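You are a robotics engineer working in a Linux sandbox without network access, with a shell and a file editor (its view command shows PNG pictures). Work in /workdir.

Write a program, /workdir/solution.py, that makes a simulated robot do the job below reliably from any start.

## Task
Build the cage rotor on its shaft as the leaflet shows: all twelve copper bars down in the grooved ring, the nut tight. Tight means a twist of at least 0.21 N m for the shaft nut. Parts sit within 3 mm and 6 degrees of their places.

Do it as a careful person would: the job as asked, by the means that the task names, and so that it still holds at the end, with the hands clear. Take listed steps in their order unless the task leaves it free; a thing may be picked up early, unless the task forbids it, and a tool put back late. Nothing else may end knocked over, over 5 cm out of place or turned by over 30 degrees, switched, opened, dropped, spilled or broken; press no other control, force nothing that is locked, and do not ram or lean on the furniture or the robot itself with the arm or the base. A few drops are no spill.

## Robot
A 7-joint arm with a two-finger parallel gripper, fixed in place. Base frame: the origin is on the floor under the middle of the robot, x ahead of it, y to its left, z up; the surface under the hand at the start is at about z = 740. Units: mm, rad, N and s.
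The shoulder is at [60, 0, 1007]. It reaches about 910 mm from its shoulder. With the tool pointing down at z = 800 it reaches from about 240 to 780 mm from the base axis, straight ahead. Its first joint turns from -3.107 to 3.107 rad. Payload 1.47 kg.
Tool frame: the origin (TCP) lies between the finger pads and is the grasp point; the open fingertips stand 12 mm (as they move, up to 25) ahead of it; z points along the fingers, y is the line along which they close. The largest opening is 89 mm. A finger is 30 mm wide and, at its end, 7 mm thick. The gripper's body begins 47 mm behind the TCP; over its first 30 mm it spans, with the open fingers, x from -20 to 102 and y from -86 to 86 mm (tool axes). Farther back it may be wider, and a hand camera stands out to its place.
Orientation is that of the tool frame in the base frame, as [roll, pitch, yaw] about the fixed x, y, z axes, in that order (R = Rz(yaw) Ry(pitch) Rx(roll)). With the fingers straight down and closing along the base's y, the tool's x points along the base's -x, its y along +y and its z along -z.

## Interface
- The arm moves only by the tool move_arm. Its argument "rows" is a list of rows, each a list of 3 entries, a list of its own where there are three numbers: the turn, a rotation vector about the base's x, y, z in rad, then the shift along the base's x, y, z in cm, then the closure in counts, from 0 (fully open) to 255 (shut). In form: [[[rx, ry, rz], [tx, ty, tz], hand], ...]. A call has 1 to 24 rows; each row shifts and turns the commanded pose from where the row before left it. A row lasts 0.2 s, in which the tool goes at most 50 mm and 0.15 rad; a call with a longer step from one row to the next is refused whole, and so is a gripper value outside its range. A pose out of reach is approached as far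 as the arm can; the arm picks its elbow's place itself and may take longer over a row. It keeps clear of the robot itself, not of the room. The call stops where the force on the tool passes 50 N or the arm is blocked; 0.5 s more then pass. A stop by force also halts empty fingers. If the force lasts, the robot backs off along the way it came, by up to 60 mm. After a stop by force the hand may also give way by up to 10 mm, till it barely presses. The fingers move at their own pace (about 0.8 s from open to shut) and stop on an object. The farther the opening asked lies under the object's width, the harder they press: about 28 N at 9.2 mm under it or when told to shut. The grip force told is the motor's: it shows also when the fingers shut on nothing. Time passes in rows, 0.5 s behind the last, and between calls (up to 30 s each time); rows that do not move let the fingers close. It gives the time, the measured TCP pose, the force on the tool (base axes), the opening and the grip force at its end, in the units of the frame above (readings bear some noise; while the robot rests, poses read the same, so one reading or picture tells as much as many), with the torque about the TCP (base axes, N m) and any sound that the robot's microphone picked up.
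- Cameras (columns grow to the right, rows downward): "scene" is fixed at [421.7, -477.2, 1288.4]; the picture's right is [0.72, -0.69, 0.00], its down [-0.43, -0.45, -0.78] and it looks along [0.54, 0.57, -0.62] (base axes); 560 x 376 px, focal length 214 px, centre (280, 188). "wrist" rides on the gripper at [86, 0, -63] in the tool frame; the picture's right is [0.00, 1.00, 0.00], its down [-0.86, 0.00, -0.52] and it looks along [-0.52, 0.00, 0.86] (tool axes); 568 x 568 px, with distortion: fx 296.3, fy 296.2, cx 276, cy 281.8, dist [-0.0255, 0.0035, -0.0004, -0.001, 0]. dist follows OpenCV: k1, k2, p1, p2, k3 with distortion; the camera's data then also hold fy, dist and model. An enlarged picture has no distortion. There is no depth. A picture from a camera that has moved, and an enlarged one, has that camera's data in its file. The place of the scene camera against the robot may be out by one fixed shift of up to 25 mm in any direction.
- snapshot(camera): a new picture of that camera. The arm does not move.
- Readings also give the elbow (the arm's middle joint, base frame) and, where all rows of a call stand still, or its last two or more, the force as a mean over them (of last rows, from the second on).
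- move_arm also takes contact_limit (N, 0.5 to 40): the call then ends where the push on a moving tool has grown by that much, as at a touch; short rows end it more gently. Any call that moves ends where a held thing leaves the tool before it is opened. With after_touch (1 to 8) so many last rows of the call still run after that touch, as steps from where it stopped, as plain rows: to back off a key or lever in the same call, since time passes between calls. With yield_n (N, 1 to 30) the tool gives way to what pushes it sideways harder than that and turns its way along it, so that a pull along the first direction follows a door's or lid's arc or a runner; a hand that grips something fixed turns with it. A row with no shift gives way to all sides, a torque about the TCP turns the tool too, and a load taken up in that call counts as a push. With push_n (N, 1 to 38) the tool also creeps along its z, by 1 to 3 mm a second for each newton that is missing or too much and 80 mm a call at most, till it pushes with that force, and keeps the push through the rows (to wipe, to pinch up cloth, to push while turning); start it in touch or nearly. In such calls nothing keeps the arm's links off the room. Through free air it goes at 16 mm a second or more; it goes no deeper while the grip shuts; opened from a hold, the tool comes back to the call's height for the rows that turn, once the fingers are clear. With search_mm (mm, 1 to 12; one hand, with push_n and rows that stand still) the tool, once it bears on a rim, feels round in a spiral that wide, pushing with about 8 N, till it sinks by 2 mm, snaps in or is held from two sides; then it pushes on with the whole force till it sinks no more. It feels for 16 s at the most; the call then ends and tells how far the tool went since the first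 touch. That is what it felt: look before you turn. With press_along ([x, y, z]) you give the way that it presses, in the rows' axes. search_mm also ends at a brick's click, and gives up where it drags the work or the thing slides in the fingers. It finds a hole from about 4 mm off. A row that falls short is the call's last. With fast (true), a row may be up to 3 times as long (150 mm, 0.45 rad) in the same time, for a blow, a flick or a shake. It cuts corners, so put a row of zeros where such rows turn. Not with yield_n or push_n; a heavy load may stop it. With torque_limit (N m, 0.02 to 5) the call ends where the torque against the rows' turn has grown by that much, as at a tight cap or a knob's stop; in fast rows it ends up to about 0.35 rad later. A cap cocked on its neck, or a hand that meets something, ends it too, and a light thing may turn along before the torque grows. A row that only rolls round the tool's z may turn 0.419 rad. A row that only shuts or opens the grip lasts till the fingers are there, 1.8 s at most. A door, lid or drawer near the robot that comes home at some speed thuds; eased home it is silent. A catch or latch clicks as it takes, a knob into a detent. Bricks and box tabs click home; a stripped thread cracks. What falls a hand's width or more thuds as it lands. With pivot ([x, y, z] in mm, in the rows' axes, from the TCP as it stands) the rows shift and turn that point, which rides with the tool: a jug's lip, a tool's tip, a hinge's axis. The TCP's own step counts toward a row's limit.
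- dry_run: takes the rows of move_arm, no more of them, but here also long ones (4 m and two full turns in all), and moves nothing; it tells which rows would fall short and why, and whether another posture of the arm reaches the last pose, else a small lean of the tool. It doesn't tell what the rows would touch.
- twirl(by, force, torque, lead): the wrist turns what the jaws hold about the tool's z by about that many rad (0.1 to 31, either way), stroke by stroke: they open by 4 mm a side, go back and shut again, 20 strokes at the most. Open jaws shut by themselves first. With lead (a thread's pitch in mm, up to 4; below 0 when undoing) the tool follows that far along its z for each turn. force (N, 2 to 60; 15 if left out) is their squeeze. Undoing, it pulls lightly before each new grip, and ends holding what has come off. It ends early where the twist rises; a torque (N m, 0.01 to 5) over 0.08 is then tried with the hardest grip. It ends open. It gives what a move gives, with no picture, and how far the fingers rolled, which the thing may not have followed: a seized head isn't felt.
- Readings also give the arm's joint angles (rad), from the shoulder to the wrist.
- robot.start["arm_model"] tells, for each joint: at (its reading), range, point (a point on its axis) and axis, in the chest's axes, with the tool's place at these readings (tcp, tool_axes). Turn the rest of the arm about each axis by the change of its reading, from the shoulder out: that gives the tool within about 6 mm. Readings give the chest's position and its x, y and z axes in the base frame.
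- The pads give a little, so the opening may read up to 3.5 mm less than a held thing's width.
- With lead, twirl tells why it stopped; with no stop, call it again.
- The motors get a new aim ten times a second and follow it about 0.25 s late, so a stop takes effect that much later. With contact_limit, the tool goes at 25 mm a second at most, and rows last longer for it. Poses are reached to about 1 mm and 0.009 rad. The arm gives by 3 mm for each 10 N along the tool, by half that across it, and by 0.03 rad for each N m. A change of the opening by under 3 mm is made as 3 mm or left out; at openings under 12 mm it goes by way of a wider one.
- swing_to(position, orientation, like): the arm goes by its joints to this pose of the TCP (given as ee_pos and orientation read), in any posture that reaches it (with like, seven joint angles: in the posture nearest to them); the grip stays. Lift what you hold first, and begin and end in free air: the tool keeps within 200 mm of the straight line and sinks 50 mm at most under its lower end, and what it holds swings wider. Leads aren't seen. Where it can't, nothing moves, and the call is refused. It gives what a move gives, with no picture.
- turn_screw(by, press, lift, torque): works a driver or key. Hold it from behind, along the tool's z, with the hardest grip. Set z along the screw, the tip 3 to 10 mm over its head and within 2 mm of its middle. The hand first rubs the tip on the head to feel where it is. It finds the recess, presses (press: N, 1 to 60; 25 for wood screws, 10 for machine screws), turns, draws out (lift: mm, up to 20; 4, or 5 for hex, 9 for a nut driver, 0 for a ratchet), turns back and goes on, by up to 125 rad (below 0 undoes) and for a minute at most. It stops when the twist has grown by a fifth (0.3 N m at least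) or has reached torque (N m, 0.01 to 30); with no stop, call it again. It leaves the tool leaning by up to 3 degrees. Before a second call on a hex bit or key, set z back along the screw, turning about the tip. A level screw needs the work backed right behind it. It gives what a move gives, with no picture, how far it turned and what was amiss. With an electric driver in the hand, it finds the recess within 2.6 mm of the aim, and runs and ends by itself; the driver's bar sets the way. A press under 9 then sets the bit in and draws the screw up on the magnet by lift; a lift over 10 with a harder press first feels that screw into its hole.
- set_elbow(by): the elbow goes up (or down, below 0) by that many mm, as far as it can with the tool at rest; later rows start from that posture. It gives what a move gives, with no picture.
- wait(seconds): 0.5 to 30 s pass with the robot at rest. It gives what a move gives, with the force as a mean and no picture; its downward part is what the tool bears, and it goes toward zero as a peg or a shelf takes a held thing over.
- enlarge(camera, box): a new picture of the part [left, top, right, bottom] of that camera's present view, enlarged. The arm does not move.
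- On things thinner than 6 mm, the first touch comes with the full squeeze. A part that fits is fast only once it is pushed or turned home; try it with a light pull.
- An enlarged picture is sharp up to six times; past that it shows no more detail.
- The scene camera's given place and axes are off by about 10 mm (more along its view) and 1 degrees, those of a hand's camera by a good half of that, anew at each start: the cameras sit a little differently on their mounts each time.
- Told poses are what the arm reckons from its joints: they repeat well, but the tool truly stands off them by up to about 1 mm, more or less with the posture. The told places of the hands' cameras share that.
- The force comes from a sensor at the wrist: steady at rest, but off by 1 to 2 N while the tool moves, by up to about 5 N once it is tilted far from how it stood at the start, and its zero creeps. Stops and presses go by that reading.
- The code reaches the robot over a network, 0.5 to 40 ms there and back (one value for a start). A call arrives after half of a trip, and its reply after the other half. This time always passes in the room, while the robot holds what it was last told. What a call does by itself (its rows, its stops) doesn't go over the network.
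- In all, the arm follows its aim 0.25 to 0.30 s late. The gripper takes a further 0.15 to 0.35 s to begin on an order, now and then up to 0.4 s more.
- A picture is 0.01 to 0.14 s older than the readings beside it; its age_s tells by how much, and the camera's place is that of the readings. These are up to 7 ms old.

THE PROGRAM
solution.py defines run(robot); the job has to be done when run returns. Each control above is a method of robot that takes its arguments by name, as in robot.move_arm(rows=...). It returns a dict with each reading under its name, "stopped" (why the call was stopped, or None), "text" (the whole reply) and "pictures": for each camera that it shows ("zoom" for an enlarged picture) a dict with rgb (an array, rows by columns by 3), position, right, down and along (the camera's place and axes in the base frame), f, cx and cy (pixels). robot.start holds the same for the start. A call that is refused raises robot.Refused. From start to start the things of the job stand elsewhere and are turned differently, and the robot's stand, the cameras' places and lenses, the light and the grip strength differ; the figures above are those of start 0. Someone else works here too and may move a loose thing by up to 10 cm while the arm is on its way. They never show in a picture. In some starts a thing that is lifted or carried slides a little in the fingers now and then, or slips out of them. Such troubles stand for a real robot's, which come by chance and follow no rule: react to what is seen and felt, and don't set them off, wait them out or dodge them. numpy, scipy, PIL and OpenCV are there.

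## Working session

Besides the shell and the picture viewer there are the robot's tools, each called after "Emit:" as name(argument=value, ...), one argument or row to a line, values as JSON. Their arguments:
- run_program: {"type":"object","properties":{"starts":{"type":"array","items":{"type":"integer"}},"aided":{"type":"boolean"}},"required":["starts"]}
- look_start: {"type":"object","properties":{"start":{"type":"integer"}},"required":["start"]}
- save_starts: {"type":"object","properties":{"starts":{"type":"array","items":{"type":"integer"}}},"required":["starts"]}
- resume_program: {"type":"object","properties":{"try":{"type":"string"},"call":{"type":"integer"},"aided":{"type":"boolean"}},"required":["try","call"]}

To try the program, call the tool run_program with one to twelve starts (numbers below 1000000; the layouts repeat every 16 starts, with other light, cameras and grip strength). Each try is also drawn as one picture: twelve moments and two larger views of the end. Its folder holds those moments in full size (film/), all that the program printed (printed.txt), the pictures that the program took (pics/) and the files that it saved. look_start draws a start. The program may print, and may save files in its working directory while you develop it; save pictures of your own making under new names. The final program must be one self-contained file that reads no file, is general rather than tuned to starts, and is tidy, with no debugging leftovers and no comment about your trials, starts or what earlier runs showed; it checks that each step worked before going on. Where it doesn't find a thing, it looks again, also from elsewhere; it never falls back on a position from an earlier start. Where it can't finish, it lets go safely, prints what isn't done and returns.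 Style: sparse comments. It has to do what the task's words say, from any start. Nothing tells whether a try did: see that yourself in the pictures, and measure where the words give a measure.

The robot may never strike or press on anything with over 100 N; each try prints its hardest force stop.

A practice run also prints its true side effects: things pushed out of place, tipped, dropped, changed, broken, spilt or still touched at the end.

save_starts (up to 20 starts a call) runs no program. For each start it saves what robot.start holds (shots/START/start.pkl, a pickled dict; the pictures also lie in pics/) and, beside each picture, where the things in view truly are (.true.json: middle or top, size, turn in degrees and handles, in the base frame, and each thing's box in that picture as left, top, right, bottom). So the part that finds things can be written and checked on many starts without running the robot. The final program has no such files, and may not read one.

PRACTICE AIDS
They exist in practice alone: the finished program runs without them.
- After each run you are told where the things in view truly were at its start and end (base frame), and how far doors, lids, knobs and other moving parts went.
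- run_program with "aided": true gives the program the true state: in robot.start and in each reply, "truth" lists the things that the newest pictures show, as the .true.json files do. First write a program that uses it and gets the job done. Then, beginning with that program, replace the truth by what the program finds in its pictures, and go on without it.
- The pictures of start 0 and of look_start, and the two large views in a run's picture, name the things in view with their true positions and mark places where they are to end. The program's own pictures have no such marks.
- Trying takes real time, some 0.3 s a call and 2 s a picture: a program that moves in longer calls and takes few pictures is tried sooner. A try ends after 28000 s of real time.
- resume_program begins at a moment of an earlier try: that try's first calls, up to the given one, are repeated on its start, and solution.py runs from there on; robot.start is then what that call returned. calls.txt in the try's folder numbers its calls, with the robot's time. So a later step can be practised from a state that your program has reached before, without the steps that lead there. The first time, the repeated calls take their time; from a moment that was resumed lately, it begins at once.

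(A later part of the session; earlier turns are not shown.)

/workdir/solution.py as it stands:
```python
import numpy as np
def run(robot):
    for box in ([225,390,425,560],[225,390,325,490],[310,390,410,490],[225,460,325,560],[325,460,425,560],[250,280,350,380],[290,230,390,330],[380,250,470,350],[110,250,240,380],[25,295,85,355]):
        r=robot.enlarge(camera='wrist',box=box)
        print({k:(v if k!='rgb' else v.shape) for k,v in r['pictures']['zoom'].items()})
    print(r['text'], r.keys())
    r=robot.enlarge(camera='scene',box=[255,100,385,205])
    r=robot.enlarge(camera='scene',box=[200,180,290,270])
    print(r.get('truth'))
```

View /workdir/v/a.png

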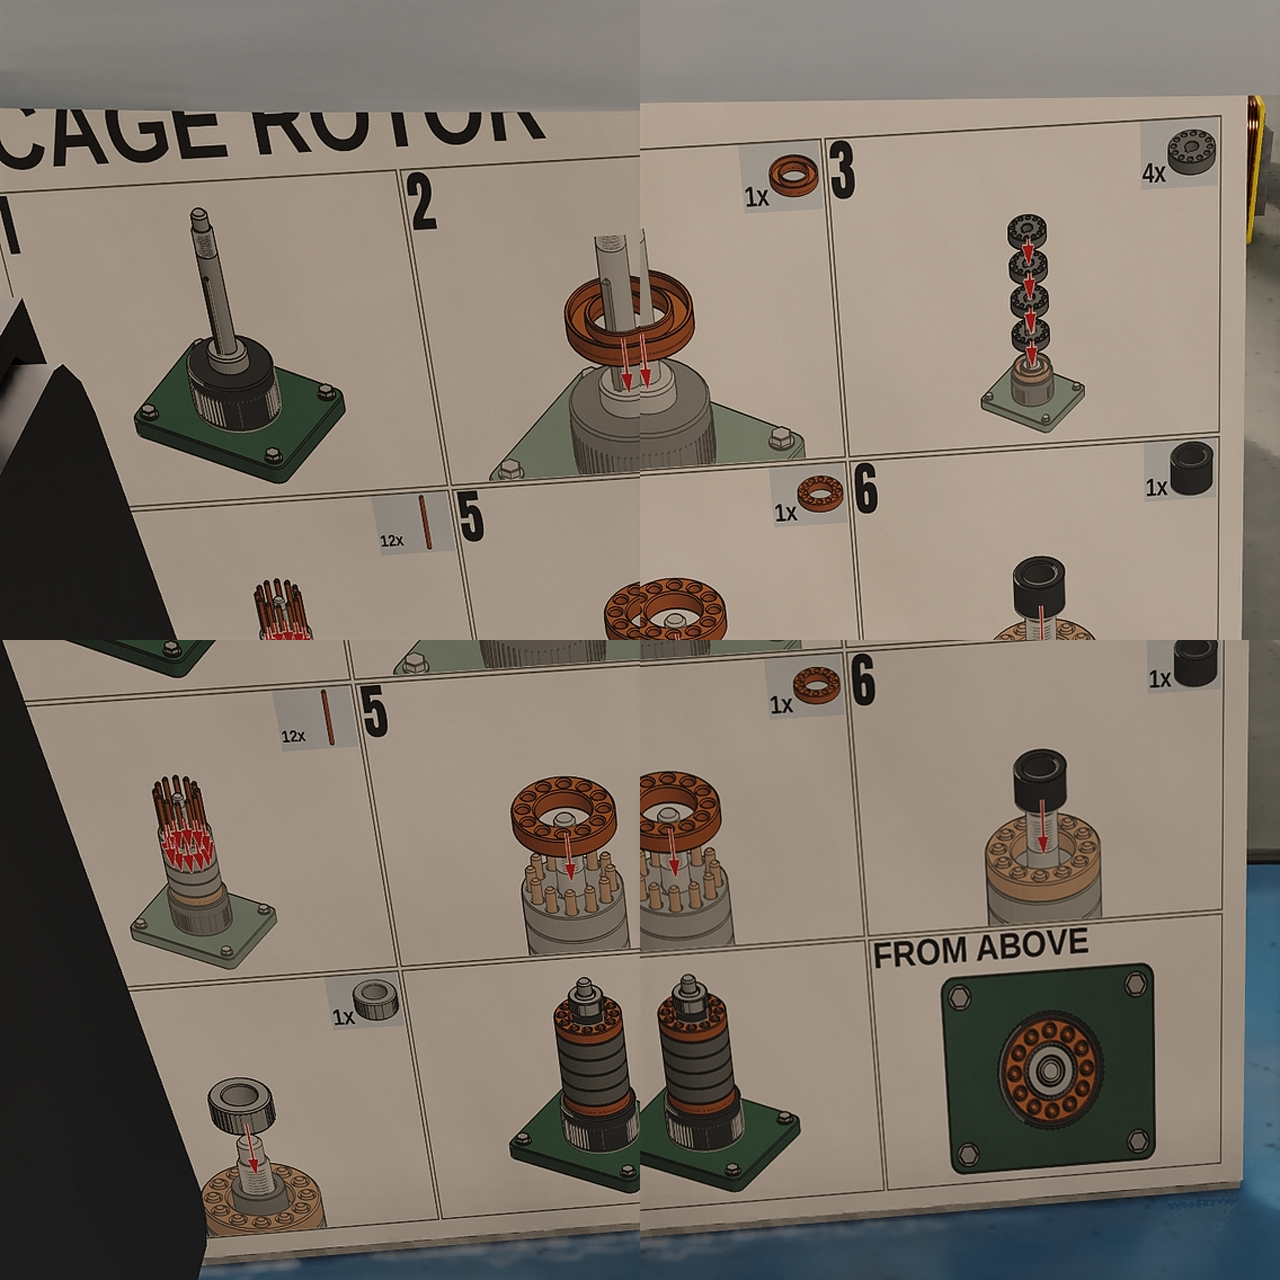

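View /workdir/v/b.png

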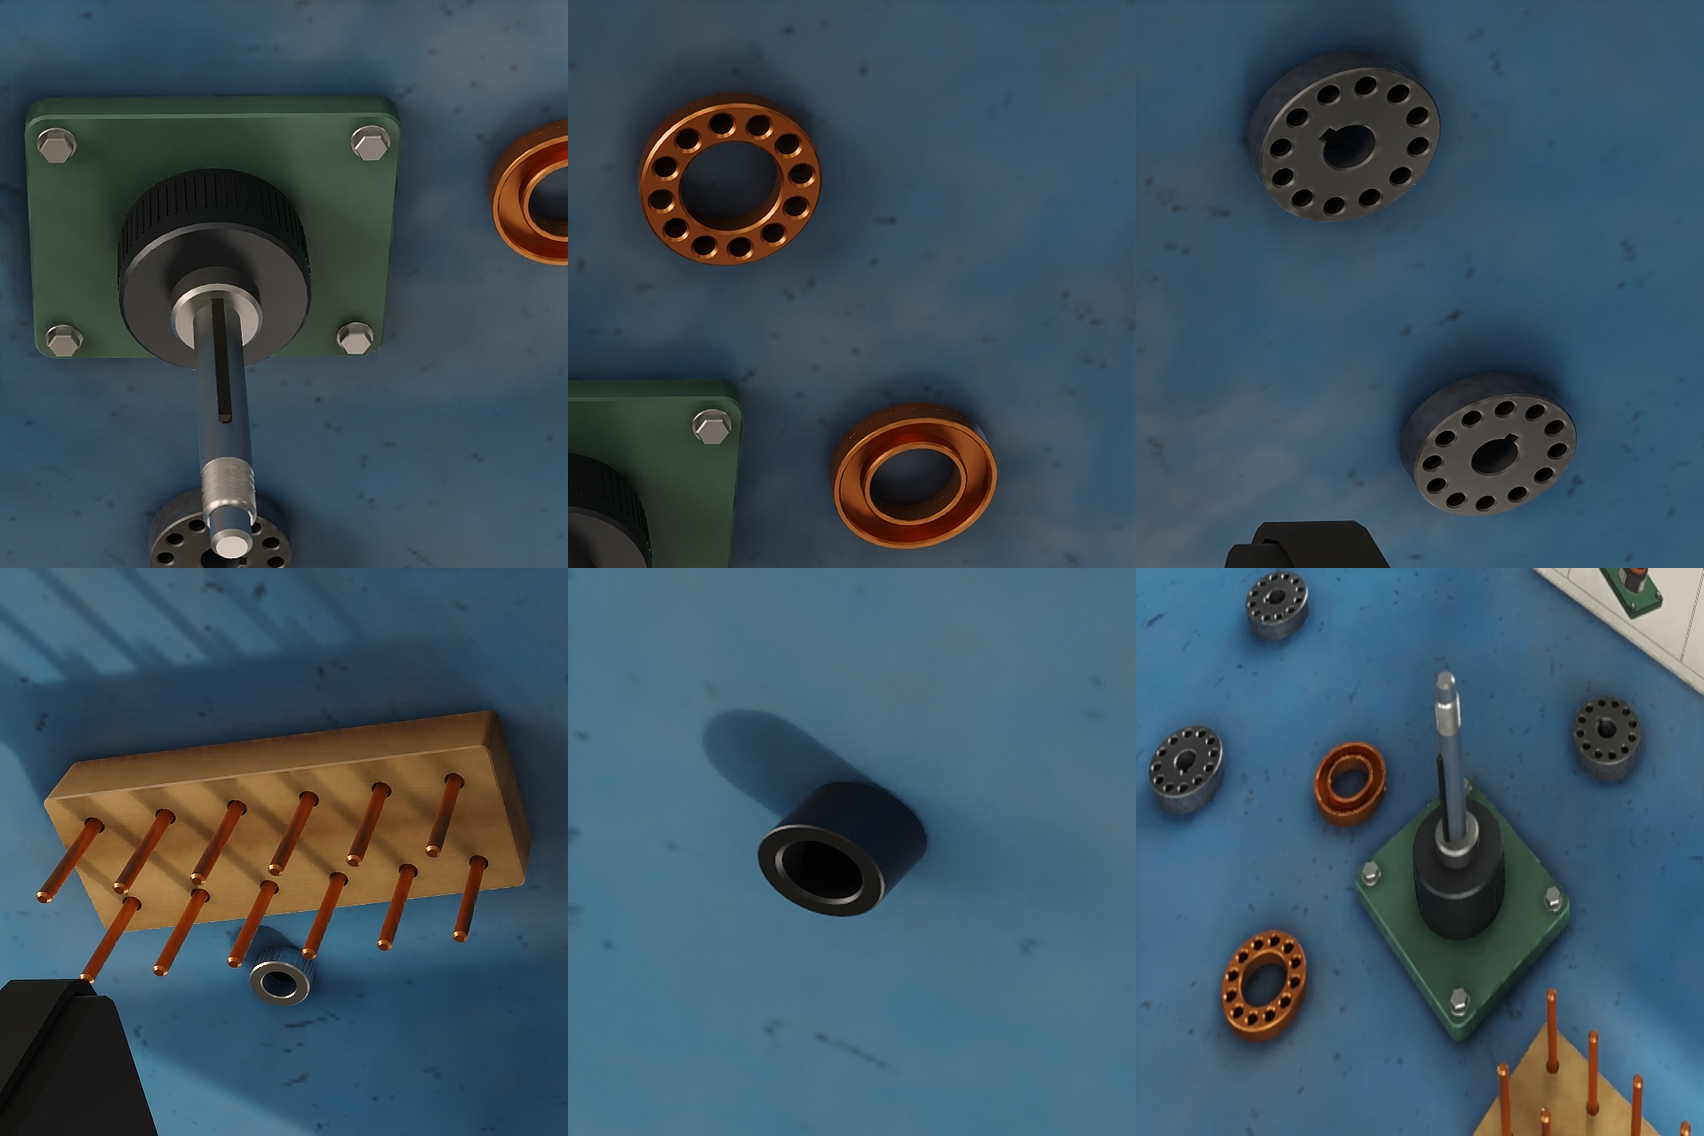

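```bash
cd /workdir; python3 - <<'E'
import json, numpy as np
for i in range(16):
    T={}
    for c in ('wrist','scene'):
        for t in json.load(open(f'shots/{i}/pics/000_{c}.true.json'))['things']:
            T[(t['name'],tuple(t['centre']))]=t
    s=''
    bars=[k[1] for k in T if k[0]=='copper bar']
    for k,t in T.items():
        if k[0]!='copper bar': s+=f" {k[0][:8]}{[int(x) for x in k[1]]} r{np.hypot(k[1][0]-60,k[1][1]):.0f}"
    b=np.array(bars)
    print(i,s,'bars',len(bars),b.mean(0).round(), [t['yaw'] for k,t in T.items() if k[0]=='copper bar'][0], np.hypot(b[:,0]-60,b[:,1]).max().round())
E
```

```text
0  grooved [659, 48, 745] r601 laminati[847, 275, 747] r834 laminati[567, 151, 747] r529 laminati[698, 235, 747] r680 laminati[837, -74, 747] r781 bars 11 [ 633. -287.  783.] -82.0 693.0
1  grooved [720, -151, 745] r677 laminati[637, 152, 747] r597 laminati[639, -32, 747] r580 laminati[503, -26, 747] r444 laminati[729, 243, 747] r712 drilled [507, 106, 745] r459 spacer c[677, -484, 748] r784 shaft nu[696, -236, 746] r678 bars 8 [ 590. -307.  783.] -122.0 638.0
2  grooved [746, 156, 745] r704 laminati[733, -69, 747] r677 laminati[547, 320, 747] r583 laminati[680, 36, 747] r621 laminati[800, 279, 747] r791 bars 11 [ 596. -240.  783.] -100.0 626.0
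3  grooved [598, 57, 745] r541 laminati[450, -25, 747] r391 laminati[821, 171, 747] r780 laminati[720, -47, 747] r662 laminati[692, 331, 747] r713 bars 11 [ 583. -279.  783.] -98.0 637.0
4  grooved [667, -93, 745] r614 laminati[516, 69, 747] r461 laminati[662, 72, 747] r606 laminati[842, 245, 747] r819 laminati[619, 220, 747] r601 bars 11 [ 517. -291.  783.] -78.0 598.0
5  grooved [420, -259, 745] r443 laminati[589, -49, 747] r531 laminati[395, 121, 747] r356 laminati[692, -275, 747] r689 laminati[692, -39, 747] r633 bars 11 [ 569. -383.  783.] -82.0 693.0
6  grooved [563, 268, 745] r570 laminati[358, 240, 747] r383 laminati[393, 350, 747] r483 laminati[699, -7, 747] r639 laminati[518, 64, 747] r462 bars 11 [ 601. -210.  783.] -63.0 638.0
7  grooved [527, 38, 745] r469 laminati[621, -102, 747] r570 laminati[362, 144, 747] r335 laminati[659, 106, 747] r608 laminati[326, -105, 747] r286 bars 11 [ 543. -369.  783.] -85.0 663.0
8  grooved [536, -86, 745] r484 laminati[374, 118, 747] r335 laminati[517, 245, 747] r519 laminati[673, 33, 747] r614 laminati[455, 16, 747] r395 bars 11 [ 535. -415.  783.] -64.0 706.0
9  grooved [485, 180, 745] r462 laminati[611, 20, 747] r551 laminati[314, 42, 747] r257 laminati[346, -81, 747] r297 laminati[627, 112, 747] r578 bars 11 [ 537. -242.  783.] -120.0 567.0
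10  grooved [488, -142, 745] r451 laminati[712, 196, 747] r681 laminati[377, -67, 747] r324 laminati[484, 14, 747] r424 laminati[633, 38, 747] r574 bars 11 [ 554. -404.  783.] -70.0 706.0
11  grooved [357, -131, 745] r325 laminati[425, 39, 747] r367 laminati[535, 192, 747] r512 laminati[575, -55, 747] r518 laminati[350, 133, 747] r319 bars 11 [ 576. -414.  783.] -55.0 742.0
12  grooved [427, -212, 745] r424 laminati[673, -229, 747] r654 laminati[435, 52, 747] r379 laminati[523, -11, 747] r463 laminati[634, 206, 747] r610 bars 11 [ 543. -396.  783.] -104.0 672.0
13  grooved [407, 194, 745] r398 laminati[701, 42, 747] r642 laminati[588, 207, 747] r567 laminati[577, 39, 747] r518 laminati[407, 105, 747] r363 bars 11 [ 573. -296.  783.] -82.0 647.0
14  grooved [331, -185, 745] r328 laminati[430, -145, 747] r397 laminati[773, 141, 747] r727 laminati[446, 48, 747] r389 laminati[619, -172, 747] r585 bars 11 [ 511. -357.  783.] -88.0 630.0
15  grooved [581, -73, 745] r526 laminati[441, 137, 747] r405 laminati[630, 146, 747] r588 laminati[676, -68, 747] r620 laminati[824, -17, 747] r764 bars 11 [ 519. -348.  783.] -56.0 654.0
```

View /workdir/runs/002_start0/film.png

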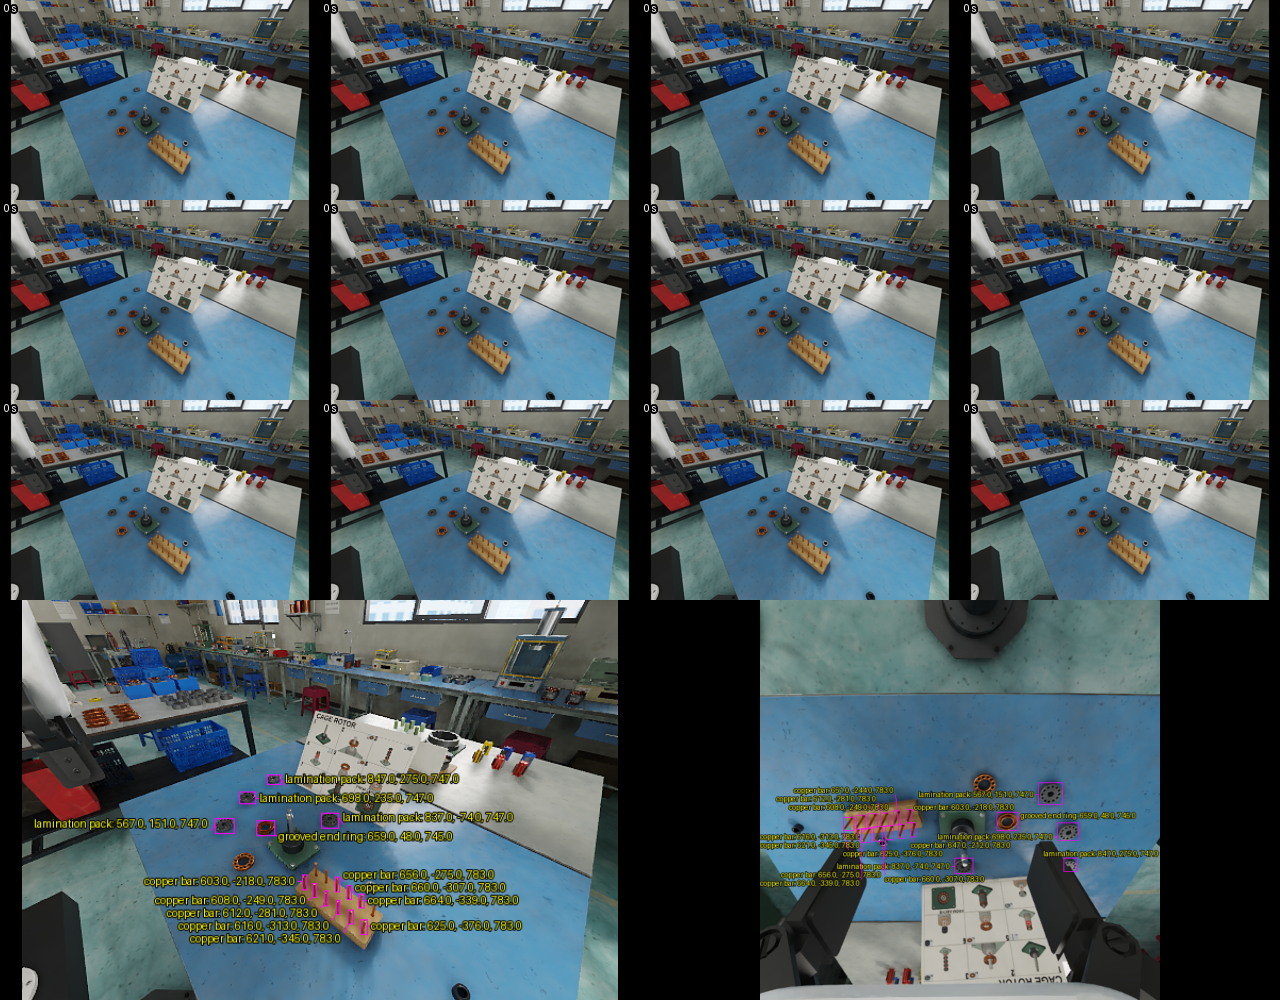

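```bash
cd /workdir; mkdir -p dev; cat > dev/base0.py <<'E'
import time, pickle
import numpy as np, cv2
from scipy.spatial.transform import Rotation as Rot
def Rof(r): return Rot.from_euler('xyz', r['orientation']).as_matrix()
def down(yaw, tilt=0.0):
    return (Rot.from_euler('z', yaw) * Rot.from_euler('y', -tilt) * Rot.from_euler('y', np.pi)).as_matrix()
class A:
    def __init__(s, robot):
        s.r = robot; s.last = robot.start; s.hand = 0; s.log=[]
    def p(s): return np.array(s.last['ee_pos'])
    def go(s, p, R=None, hand=None, step=45, still=1, **kw):
        if hand is not None: s.hand = hand
        R0 = Rof(s.last); R = R0 if R is None else R
        rv = Rot.from_matrix(R @ R0.T).as_rotvec(); d = np.array(p, float) - s.p()
        n = int(max(1, np.ceil(np.linalg.norm(d) / step), np.ceil(np.linalg.norm(rv) / 0.14)))
        rows = [[list(rv / n), list(d / n / 10), s.hand]] * n + [[[0,0,0],[0,0,0],s.hand]]*still
        for i in range(0, len(rows), 24):
            t=time.time()
            s.last = s.r.move_arm(rows=rows[i:i + 24], **kw)
        print('go', np.round(p,1), '->', s.last['ee_pos'], s.last['orientation'], s.last['stopped'], s.last['force'], s.last['opening'], 't', s.last['time'], round(time.time()-t,1), list(s.last.get('pictures',{}).keys()))
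        return s.last
    def snap(s, cam='wrist'):
        return s.r.snapshot(camera=cam)['pictures'][cam]
    def zoom(s, P, half, cam='wrist', c=None):
        c = c or s.snap(cam)
        d = np.array(P) - c['position']; z = d @ c['along']
        u = c['cx'] + c['f'] * (d @ c['right']) / z; v = c['cy'] + c['f'] * (d @ c['down']) / z
        h = half * c['f'] / z
        return s.r.enlarge(camera=cam, box=[int(u - h), int(v - h), int(u + h), int(v + h)])['pictures']['zoom']
E
cat dev/base0.py - > solution.py <<'E'
def run(robot):
    a=A(robot)
    S=np.array([650,-60,740.])
    r=a.go([600,-60,1000],down(0)); print(r['text'])
    c=a.snap()
    a.zoom(S+[0,0,100],110,c=c)
    r=a.go([650,-60,960],down(0))
    c=a.snap()
    a.zoom(S+[0,0,150],30,c=c)
    a.zoom(S+[0,0,60],50,c=c)
    r=a.go([650,-60,960],down(1.57))
    c=a.snap()
    a.zoom(S+[0,0,150],30,c=c)
    a.zoom(S+[0,0,60],50,c=c)
    r=a.go([650,-60,960],down(0))
    r=a.go([567,151,900],down(0))
    r=a.go([567,151,800],down(0))
    c=a.snap()
    a.zoom([567,151,754],38,c=c)
    r=a.go([567,151,900],down(0))
    r=a.go([530,0,900],down(0))
    r=a.go([530,0,800],down(0))
    c=a.snap()
    a.zoom([530,0,750],45,c=c)
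    a.zoom([659,48,750],45,c=c)
    r=a.go([480,-120,900],down(0))
    c=a.snap()
    a.zoom(S+[0,0,100],100,c=c)
    cs=a.snap('scene')
    a.zoom(a.p()+[-20,0,60],130,cam='scene',c=cs)
    r=a.go(a.p(),hand=255)
    cs=a.snap('scene')
    a.zoom(a.p()+[-20,0,60],130,cam='scene',c=cs)
    print(robot.dry_run(rows=[[[0,0,0],[36,39,-14],0]])['text'])
E
```

```text
(no output)
```

Emit:
run_program(
  starts=[0],
)

```text
start 0: the program crashed; ended at 19 s after 25 calls; force stops 0; side effects: none; picture: runs/003_start0/film.png
truly, at the start (base frame, mm): grooved end ring middle [659.0, 48.0, 745.0], turned -156.0 degrees; lamination pack middle [847.0, 275.0, 747.0], turned -41.0 degrees; lamination pack middle [567.0, 151.0, 747.0], turned -30.0 degrees; lamination pack middle [698.0, 235.0, 747.0], turned -113.0 degrees; lamination pack middle [837.0, -74.0, 747.0], turned 176.0 degrees; copper bar middle [603.0, -218.0, 783.0], turned -82.0 degrees; copper bar middle [608.0, -249.0, 783.0], turned -82.0 degrees; copper bar middle [612.0, -281.0, 783.0], turned -82.0 degrees; copper bar middle [616.0, -313.0, 783.0], turned -82.0 degrees; copper bar middle [621.0, -345.0, 783.0], turned -82.0 degrees; copper bar middle [625.0, -376.0, 783.0], turned -82.0 degrees; copper bar middle [647.0, -212.0, 783.0], turned -82.0 degrees; copper bar middle [651.0, -244.0, 783.0], turned -82.0 degrees; copper bar middle [656.0, -275.0, 783.0], turned -82.0 degrees; copper bar middle [660.0, -307.0, 783.0], turned -82.0 degrees; copper bar middle [664.0, -339.0, 783.0], turned -82.0 degrees
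truly, at the end (base frame, mm): grooved end ring middle [659.0, 48.0, 745.0], turned -156.0 degrees; lamination pack middle [847.0, 275.0, 747.0], turned -41.0 degrees; lamination pack middle [567.0, 151.0, 747.0], turned -30.0 degrees; lamination pack middle [698.0, 235.0, 747.0], turned -113.0 degrees; lamination pack middle [837.0, -74.0, 747.0], turned 176.0 degrees; copper bar middle [603.0, -218.0, 783.0], turned -82.0 degrees; copper bar middle [608.0, -249.0, 783.0], turned -82.0 degrees; copper bar middle [612.0, -281.0, 783.0], turned -82.0 degrees; copper bar middle [616.0, -313.0, 783.0], turned -82.0 degrees; copper bar middle [621.0, -345.0, 783.0], turned -82.0 degrees; copper bar middle [625.0, -376.0, 783.0], turned -82.0 degrees; copper bar middle [647.0, -212.0, 783.0], turned -82.0 degrees; copper bar middle [656.0, -275.0, 783.0], turned -82.0 degrees; copper bar middle [660.0, -307.0, 783.0], turned -82.0 degrees; copper bar middle [664.0, -339.0, 783.0], turned -82.0 degrees; copper bar middle [668.0, -370.0, 783.0], turned -82.0 degrees
go [ 600  -60 1000] -> [600.3, -59.9, 999.6] [3.14, -0.002, 3.142] None [-0.2, 0.0, -0.1] 88.8 t 2.2 1.7 []
time: 2.2
ee_pos: [600.3, -59.9, 999.6]
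orientation: [3.14, -0.002, 3.142]
force: [-0.2, 0.0, -0.1]
moment: [-0.01, -0.04, -0.02]
opening: 88.8
finger_force: 0.0
joint angles: [-2.199, -0.747, 1.653, 1.609, 0.749, 1.487, 2.546]
elbow: [220.9, 132.9, 1219.1]
joints allow a turn about the tool's z of: [0.698, -5.934]
chest position: [0.0, -0.0, 1007.0]
chest axes: [[1.0, 0.0, 0.0], [0.0, 1.0, 0.0], [0.0, 0.0, 1.0]]
go [650 -60 960] -> [649.9, -60.1, 960.1] [-3.141, 0.0, 3.142] None [0.1, 0.3, 0.3] 88.8 t 3.4 0.9 []
go [650 -60 960] -> [649.8, -60.6, 960.2] [3.14, 0.005, -1.571] None [0.0, 0.1, 0.2] 88.8 t 6.7 2.5 []
go [650 -60 960] -> [649.7, -59.0, 960.0] [-3.14, -0.002, 3.138] None [-0.1, 0.2, 0.0] 88.8 t 9.9 2.1 []
go [567 151 900] -> [567.0, 150.9, 900.3] [-3.138, 0.0, 3.14] None [-0.1, 0.0, 0.1] 88.8 t 11.9 1.5 []
go [567 151 800] -> [567.4, 151.0, 800.2] [3.138, 0.0, 3.141] None [-0.3, 0.0, 0.1] 88.8 t 13.2 1.7 []
go [567 151 900] -> [567.0, 150.4, 900.5] [-3.142, 0.0, 3.142] None [-0.3, 0.1, 0.1] 88.8 t 14.7 1.1 []
go [530   0 900] -> [530.0, 0.4, 900.0] [3.14, 0.0, 3.142] None [0.1, 0.1, 0.0] 88.8 t 16.2 1.2 []
go [530   0 800] -> [529.9, -0.5, 799.1] [-3.142, -0.002, 3.142] None [-0.1, 0.0, 0.2] 88.8 t 17.6 1.0 []
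go [ 480 -120  900] -> [480.4, -119.8, 901.0] [3.14, 0.0, 3.142] None [0.0, 0.2, 0.1] 88.8 t 19.2 1.2 []
Traceback (most recent call last):
  File "solution.py", line 57, in run
    a.zoom(S+[0,0,100],100,c=c)
    ~~~~~~^^^^^^^^^^^^^^^^^^^^^
  File "solution.py", line 29, in zoom
    return s.r.enlarge(camera=cam, box=[int(u - h), int(v - h), int(u + h), int(v + h)])['pictures']['zoom']
           ~~~~~~~~~~~^^^^^^^^^^^^^^^^^^^^^^^^^^^^^^^^^^^^^^^^^^^^^^^^^^^^^^^^^^^^^^^^^^
Refused: 597 is not a number from 0 to 568
```

```bash
cd /workdir; d=$(ls -d runs/* | tail -1); cat $d/printed.txt; ls $d/pics | grep png | tr '\n' ' '
```

```text
go [ 600  -60 1000] -> [600.3, -59.9, 999.6] [3.14, -0.002, 3.142] None [-0.2, 0.0, -0.1] 88.8 t 2.2 1.7 []
time: 2.2
ee_pos: [600.3, -59.9, 999.6]
orientation: [3.14, -0.002, 3.142]
force: [-0.2, 0.0, -0.1]
moment: [-0.01, -0.04, -0.02]
opening: 88.8
finger_force: 0.0
joint angles: [-2.199, -0.747, 1.653, 1.609, 0.749, 1.487, 2.546]
elbow: [220.9, 132.9, 1219.1]
joints allow a turn about the tool's z of: [0.698, -5.934]
chest position: [0.0, -0.0, 1007.0]
chest axes: [[1.0, 0.0, 0.0], [0.0, 1.0, 0.0], [0.0, 0.0, 1.0]]
go [650 -60 960] -> [649.9, -60.1, 960.1] [-3.141, 0.0, 3.142] None [0.1, 0.3, 0.3] 88.8 t 3.4 0.9 []
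go [650 -60 960] -> [649.8, -60.6, 960.2] [3.14, 0.005, -1.571] None [0.0, 0.1, 0.2] 88.8 t 6.7 2.5 []
go [650 -60 960] -> [649.7, -59.0, 960.0] [-3.14, -0.002, 3.138] None [-0.1, 0.2, 0.0] 88.8 t 9.9 2.1 []
go [567 151 900] -> [567.0, 150.9, 900.3] [-3.138, 0.0, 3.14] None [-0.1, 0.0, 0.1] 88.8 t 11.9 1.5 []
go [567 151 800] -> [567.4, 151.0, 800.2] [3.138, 0.0, 3.141] None [-0.3, 0.0, 0.1] 88.8 t 13.2 1.7 []
go [567 151 900] -> [567.0, 150.4, 900.5] [-3.142, 0.0, 3.142] None [-0.3, 0.1, 0.1] 88.8 t 14.7 1.1 []
go [530   0 900] -> [530.0, 0.4, 900.0] [3.14, 0.0, 3.142] None [0.1, 0.1, 0.0] 88.8 t 16.2 1.2 []
go [530   0 800] -> [529.9, -0.5, 799.1] [-3.142, -0.002, 3.142] None [-0.1, 0.0, 0.2] 88.8 t 17.6 1.0 []
go [ 480 -120  900] -> [480.4, -119.8, 901.0] [3.14, 0.0, 3.142] None [0.0, 0.2, 0.1] 88.8 t 19.2 1.2 []
Traceback (most recent call last):
  File "solution.py", line 57, in run
    a.zoom(S+[0,0,100],100,c=c)
    ~~~~~~^^^^^^^^^^^^^^^^^^^^^
  File "solution.py", line 29, in zoom
    return s.r.enlarge(camera=cam, box=[int(u - h), int(v - h), int(u + h), int(v + h)])['pictures']['zoom']
           ~~~~~~~~~~~^^^^^^^^^^^^^^^^^^^^^^^^^^^^^^^^^^^^^^^^^^^^^^^^^^^^^^^^^^^^^^^^^^
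Refused: 597 is not a number from 0 to 568
000_scene.png 000_wrist.png 002_wrist.png 003_zoom.png 005_wrist.png 006_zoom.png 007_zoom.png 010_wrist.png 011_zoom.png 012_zoom.png 017_wrist.png 018_zoom.png 023_wrist.png 024_zoom.png 025_zoom.png 027_wrist.png 
```

```bash
cd /workdir; cat > dev/m.py <<'E'
import sys, cv2, numpy as np, glob
# montage: m.py out cols size files...
out, cols, size = sys.argv[1], int(sys.argv[2]), int(sys.argv[3])
ims=[]
for f in sys.argv[4:]:
    x=cv2.imread(f); s=size/max(x.shape[:2]); x=cv2.resize(x,None,fx=s,fy=s,interpolation=cv2.INTER_AREA if s<1 else cv2.INTER_CUBIC)
    y=np.zeros((size,size,3),np.uint8); y[:x.shape[0],:x.shape[1]]=x[:size,:size]
    cv2.putText(y,f.split('/')[-1][:-4],(3,14),0,0.5,(0,255,255),1); ims.append(y)
while len(ims)%cols: ims.append(np.zeros_like(ims[0]))
cv2.imwrite(out,np.vstack([np.hstack(ims[i:i+cols]) for i in range(0,len(ims),cols)]))
E
p=runs/003_start0/pics; python3 dev/m.py v/a.png 3 568 $p/003_zoom.png $p/006_zoom.png $p/007_zoom.png $p/012_zoom.png $p/017_wrist.png $p/018_zoom.png $p/024_zoom.png $p/025_zoom.png $p/027_wrist.png; cat $p/018_zoom.json
```

```text
{"position": [481.5, 150.7, 863.7], "right": [-0.0, 1.0, 0.0041], "down": [0.855, -0.0021, 0.5187], "along": [0.5187, 0.0035, -0.8549], "f": 1026.1, "cx": 285.3, "cy": 162.6, "age_s": 0.049}
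```

View /workdir/v/a.png

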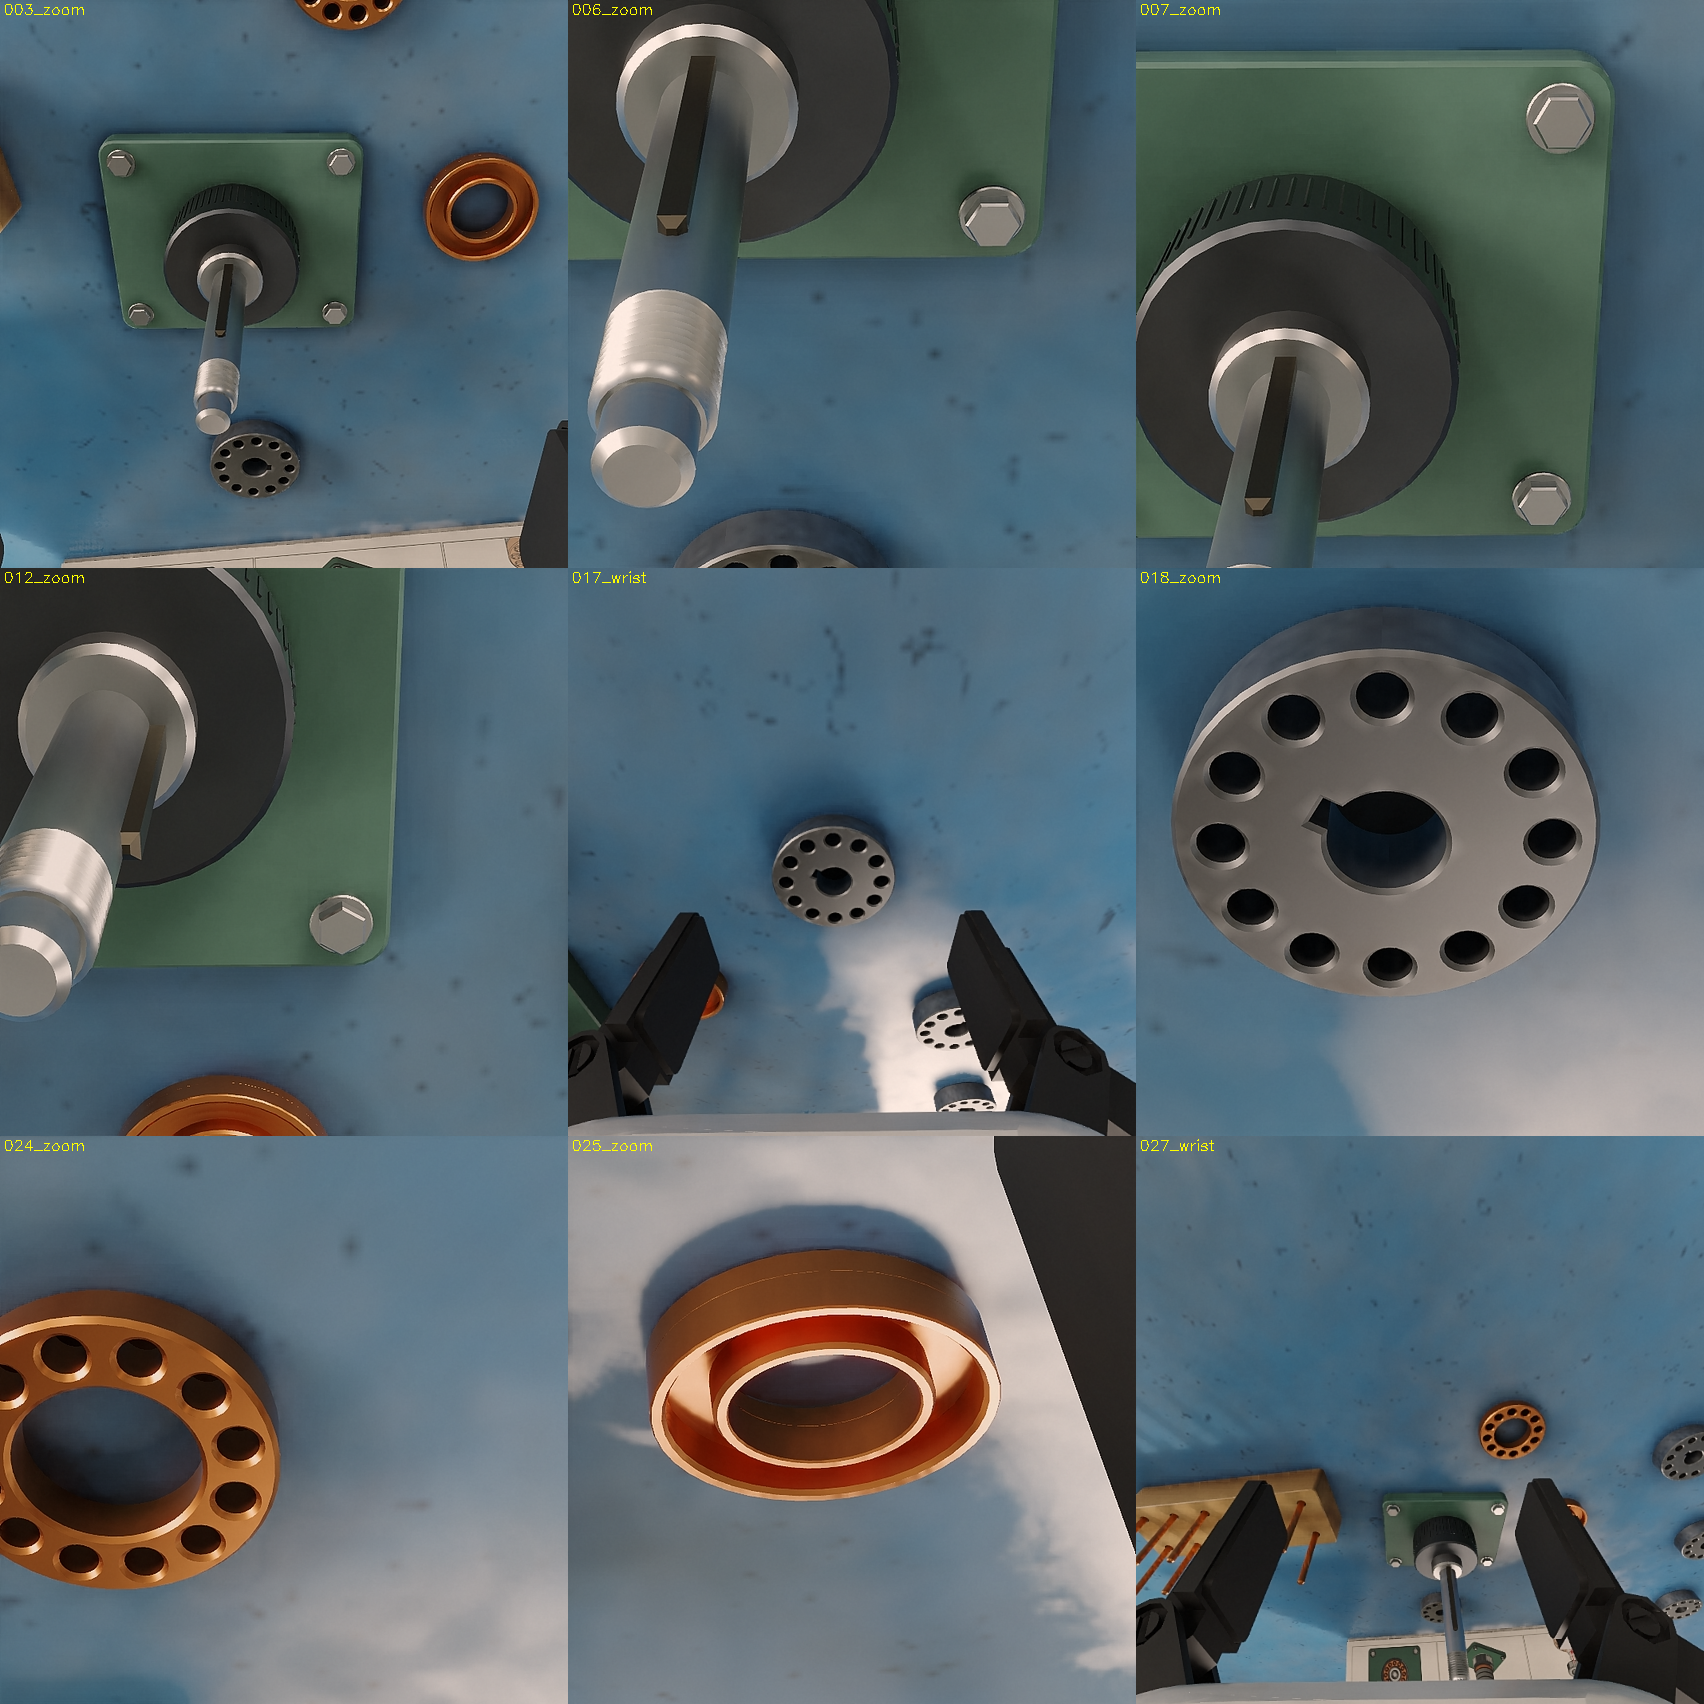

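```bash
cd /workdir
python3 - <<'E'
s=open('dev/base0.py').read()
s=s.replace("""        return s.r.enlarge(""","""        W,H=c['rgb'].shape[1],c['rgb'].shape[0]; h=min(h,H/2-1); u=np.clip(u,h,W-h); v=np.clip(v,h,H-h)
        return s.r.enlarge(""")
open('dev/base0.py','w').write(s)
E
cat dev/base0.py - > solution.py <<'E'
def run(robot):
    a=A(robot)
    S=np.array([650,-73,740.])
    pi=np.pi
    def eul(R): return list(Rot.from_matrix(R).as_euler('xyz'))
    a.last=robot.swing_to(position=[450,0,1120],orientation=eul(down(pi)),like=[0,-0.2,0,1.8,0,1.5,0]); print(a.last['text'])
    a.go([550,0,1100],down(pi,0.45)); a.snap()
    a.go([550,-300,1100],down(pi,0.45)); a.snap()
    a.go([550,-300,1050],down(pi,0.0)); cs=a.snap('scene')
    a.zoom(a.p()+[20,0,60],130,cam='scene',c=cs)
    a.go([550,-300,1050],down(pi*0.75,0.0),hand=235,still=5); cs=a.snap('scene')
    a.zoom(a.p()+[20,0,60],130,cam='scene',c=cs)
    a.snap()
    a.go([550,-300,1050],down(pi*1.25,0.0)); cs=a.snap('scene')
    a.zoom(a.p()+[0,0,60],130,cam='scene',c=cs)
    a.go([567,151,1000],down(pi),hand=0)
    P=np.array([567,151,754.])
    for off,yaw,tilt in [([0,0,50],pi,0),([0,0,50],pi*0.5,0),([0,0,50],pi*0.2,0),([0,0,130],pi,0),([-70,0,70],pi,0.3),([0,50,60],pi*1.3,0),([0,0,60],pi*1.6,0),([-40,0,60],pi*1.0,0)]:
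        if abs(Rot.from_matrix(down(yaw,tilt)@Rof(a.last).T).magnitude())>2: a.go(P+[0,0,130],down(pi))
        a.go(P+off,down(yaw,tilt)); print(a.last['joint angles']); a.zoom(P,40)
    for d in (0.2,0.2,0.2,-0.2,-0.2,0.5,-0.5,1,-1,0,0):
        r=robot.move_arm(rows=[[[0,0,0],[d/10,0,0],0]]); print(d,r['ee_pos'],r['orientation'],r['time'])
    a.last=r
    a.go([567,100,990],down(pi))
    for off,yaw,tilt in [([0,0,230],pi,0),([0,0,230],pi*0.5,0),([0,0,230],pi*0.15,0),([-90,0,200],pi*0.15,0),([0,-90,200],pi*0.5,0),([0,0,230],pi,0),([0,0,230],pi*1.5,0)]:
        a.go(S+off,down(yaw,tilt)); print(a.last['joint angles']); c=a.snap(); a.zoom(S+[0,0,90],95,c=c);a.zoom(S+[0,0,140],35,c=c)
    a.go([640,-290,950],down(pi)); c=a.snap(); a.zoom([640,-290,790],130,c=c)
    a.go([640,-290,880],down(pi)); c=a.snap()
    a.go([720,-290,860],down(pi)); c=a.snap(); a.zoom([735,-310,750],35,c=c)
    a.go([620,-480,900],down(pi)); c=a.snap()
E

```

```text
(no output)
```

Emit:
run_program(
  starts=[0],
)

```text
start 0: the program ran to its end; ended at 76 s after 91 calls; force stops 0; side effects: none; picture: runs/004_start0/film.png
truly, at the start (base frame, mm): grooved end ring middle [659.0, 48.0, 745.0], turned -156.0 degrees; lamination pack middle [847.0, 275.0, 747.0], turned -41.0 degrees; lamination pack middle [567.0, 151.0, 747.0], turned -30.0 degrees; lamination pack middle [698.0, 235.0, 747.0], turned -113.0 degrees; lamination pack middle [837.0, -74.0, 747.0], turned 176.0 degrees; copper bar middle [603.0, -218.0, 783.0], turned -82.0 degrees; copper bar middle [608.0, -249.0, 783.0], turned -82.0 degrees; copper bar middle [612.0, -281.0, 783.0], turned -82.0 degrees; copper bar middle [616.0, -313.0, 783.0], turned -82.0 degrees; copper bar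 middle [621.0, -345.0, 783.0], turned -82.0 degrees; copper bar middle [625.0, -376.0, 783.0], turned -82.0 degrees; copper bar middle [647.0, -212.0, 783.0], turned -82.0 degrees; copper bar middle [651.0, -244.0, 783.0], turned -82.0 degrees; copper bar middle [656.0, -275.0, 783.0], turned -82.0 degrees; copper bar middle [660.0, -307.0, 783.0], turned -82.0 degrees; copper bar middle [664.0, -339.0, 783.0], turned -82.0 degrees
truly, at the end (base frame, mm): grooved end ring middle [659.0, 48.0, 745.0], turned -156.0 degrees; lamination pack middle [567.0, 151.0, 747.0], turned -30.0 degrees; lamination pack middle [837.0, -74.0, 747.0], turned 176.0 degrees; copper bar middle [603.0, -218.0, 783.0], turned -82.0 degrees; copper bar middle [608.0, -249.0, 783.0], turned -82.0 degrees; copper bar middle [612.0, -281.0, 783.0], turned -82.0 degrees; copper bar middle [616.0, -313.0, 783.0], turned -82.0 degrees; copper bar middle [621.0, -345.0, 783.0], turned -82.0 degrees; copper bar middle [625.0, -376.0, 783.0], turned -82.0 degrees; copper bar middle [647.0, -212.0, 783.0], turned -82.0 degrees; copper bar middle [651.0, -244.0, 783.0], turned -82.0 degrees; copper bar middle [656.0, -275.0, 783.0], turned -82.0 degrees; copper bar middle [660.0, -307.0, 783.0], turned -82.0 degrees; copper bar middle [664.0, -339.0, 783.0], turned -82.0 degrees; copper bar middle [668.0, -370.0, 783.0], turned -82.0 degrees; drilled end ring middle [541.0, -25.0, 745.0], turned 41.0 degrees
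888] None [-0.2, 0.2, 0.3] 88.8 t 37.5 1.6 []
[-0.126, 0.435, 0.443, 1.988, -0.265, 0.766, -1.417]
go [527. 151. 814.] -> [526.3, 150.7, 814.0] [3.14, -0.004, 0.0] None [-0.1, 0.0, 0.2] 88.8 t 41.0 2.6 []
[0.162, 0.291, 0.154, 2.154, -0.072, 0.698, 0.365]
0.2 [526.5, 150.7, 814.0] [3.14, -0.004, 0.002] 41.9
0.2 [527.0, 151.6, 814.1] [3.14, -0.004, 0.002] 42.6
0.2 [526.9, 151.5, 814.0] [3.14, -0.004, 0.002] 43.4
-0.2 [527.0, 151.5, 814.0] [3.14, -0.004, 0.002] 44.1
-0.2 [527.0, 151.5, 814.0] [3.14, -0.004, 0.002] 44.9
0.5 [527.0, 151.5, 814.0] [3.14, -0.004, 0.002] 45.7
-0.5 [527.0, 151.5, 814.0] [3.14, -0.004, 0.002] 46.5
1 [528.1, 150.7, 814.2] [3.14, -0.004, 0.002] 47.2
-1 [527.2, 151.6, 814.0] [3.14, -0.004, 0.002] 48.0
0 [527.3, 151.5, 814.1] [3.14, -0.004, 0.002] 48.8
0 [527.3, 151.5, 814.0] [3.14, -0.004, 0.002] 49.5
go [567 100 990] -> [566.4, 100.0, 990.4] [-3.136, 0.003, -0.007] None [0.0, 0.1, 0.2] 88.8 t 51.3 1.3 []
go [650. -73. 970.] -> [649.6, -73.6, 968.8] [3.14, -0.002, -0.001] None [-0.3, 0.1, 0.0] 88.8 t 53.2 1.5 []
[-0.122, 0.424, -0.002, 1.473, 0.0, 1.241, -0.122]
go [650. -73. 970.] -> [649.7, -73.5, 970.6] [-3.14, -0.002, -1.571] None [-0.2, 0.2, 0.0] 88.8 t 56.4 1.8 []
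[0.054, 0.433, -0.229, 1.468, 0.099, 1.25, 1.386]
go [650. -73. 970.] -> [649.8, -72.8, 969.6] [-3.14, 0.002, -2.665] None [-0.3, 0.2, 0.0] 88.8 t 58.9 1.7 []
[0.182, 0.45, -0.391, 1.47, 0.175, 1.253, 2.436]
go [560. -73. 940.] -> [560.0, -72.2, 940.0] [-3.14, 0.0, -2.672] None [-0.2, 0.1, 0.2] 88.8 t 60.3 1.0 []
[0.255, 0.154, -0.421, 1.95, 0.072, 1.051, 2.477]
go [ 650. -163.  940.] -> [650.0, -163.6, 940.2] [3.138, 0.003, -1.574] None [-0.2, 0.0, 0.0] 88.8 t 62.8 1.8 []
[-0.052, 0.531, -0.293, 1.419, 0.159, 1.22, 1.211]
go [650. -73. 970.] -> [649.7, -73.6, 970.2] [3.138, -0.002, 0.002] None [-0.4, 0.1, 0.1] 88.8 t 66.0 2.3 []
[-0.105, 0.426, -0.024, 1.468, 0.007, 1.246, -0.131]
go [650. -73. 970.] -> [649.5, -73.2, 969.7] [3.141, 0.0, 1.573] None [-0.2, 0.1, 0.0] 88.8 t 69.2 2.1 []
[-0.279, 0.433, 0.201, 1.47, -0.089, 1.25, -1.642]
go [ 640 -290  950] -> [640.2, -290.5, 950.8] [-3.136, 0.002, -0.002] None [0.0, 0.1, -0.1] 88.8 t 72.4 1.9 []
go [ 640 -290  880] -> [639.5, -289.7, 879.3] [-3.142, 0.002, -0.002] None [-0.1, 0.2, 0.1] 88.8 t 73.7 1.0 []
go [ 720 -290  860] -> [718.7, -289.8, 860.9] [3.133, -0.007, 0.005] None [-0.1, 0.2, 0.1] 88.8 t 75.5 1.7 []
go [ 620 -480  900] -> [718.7, -289.8, 860.8] [3.133, -0.007, 0.005] None [0.0, 0.2, 0.0] 88.8 t 76.3 0.7 []
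```

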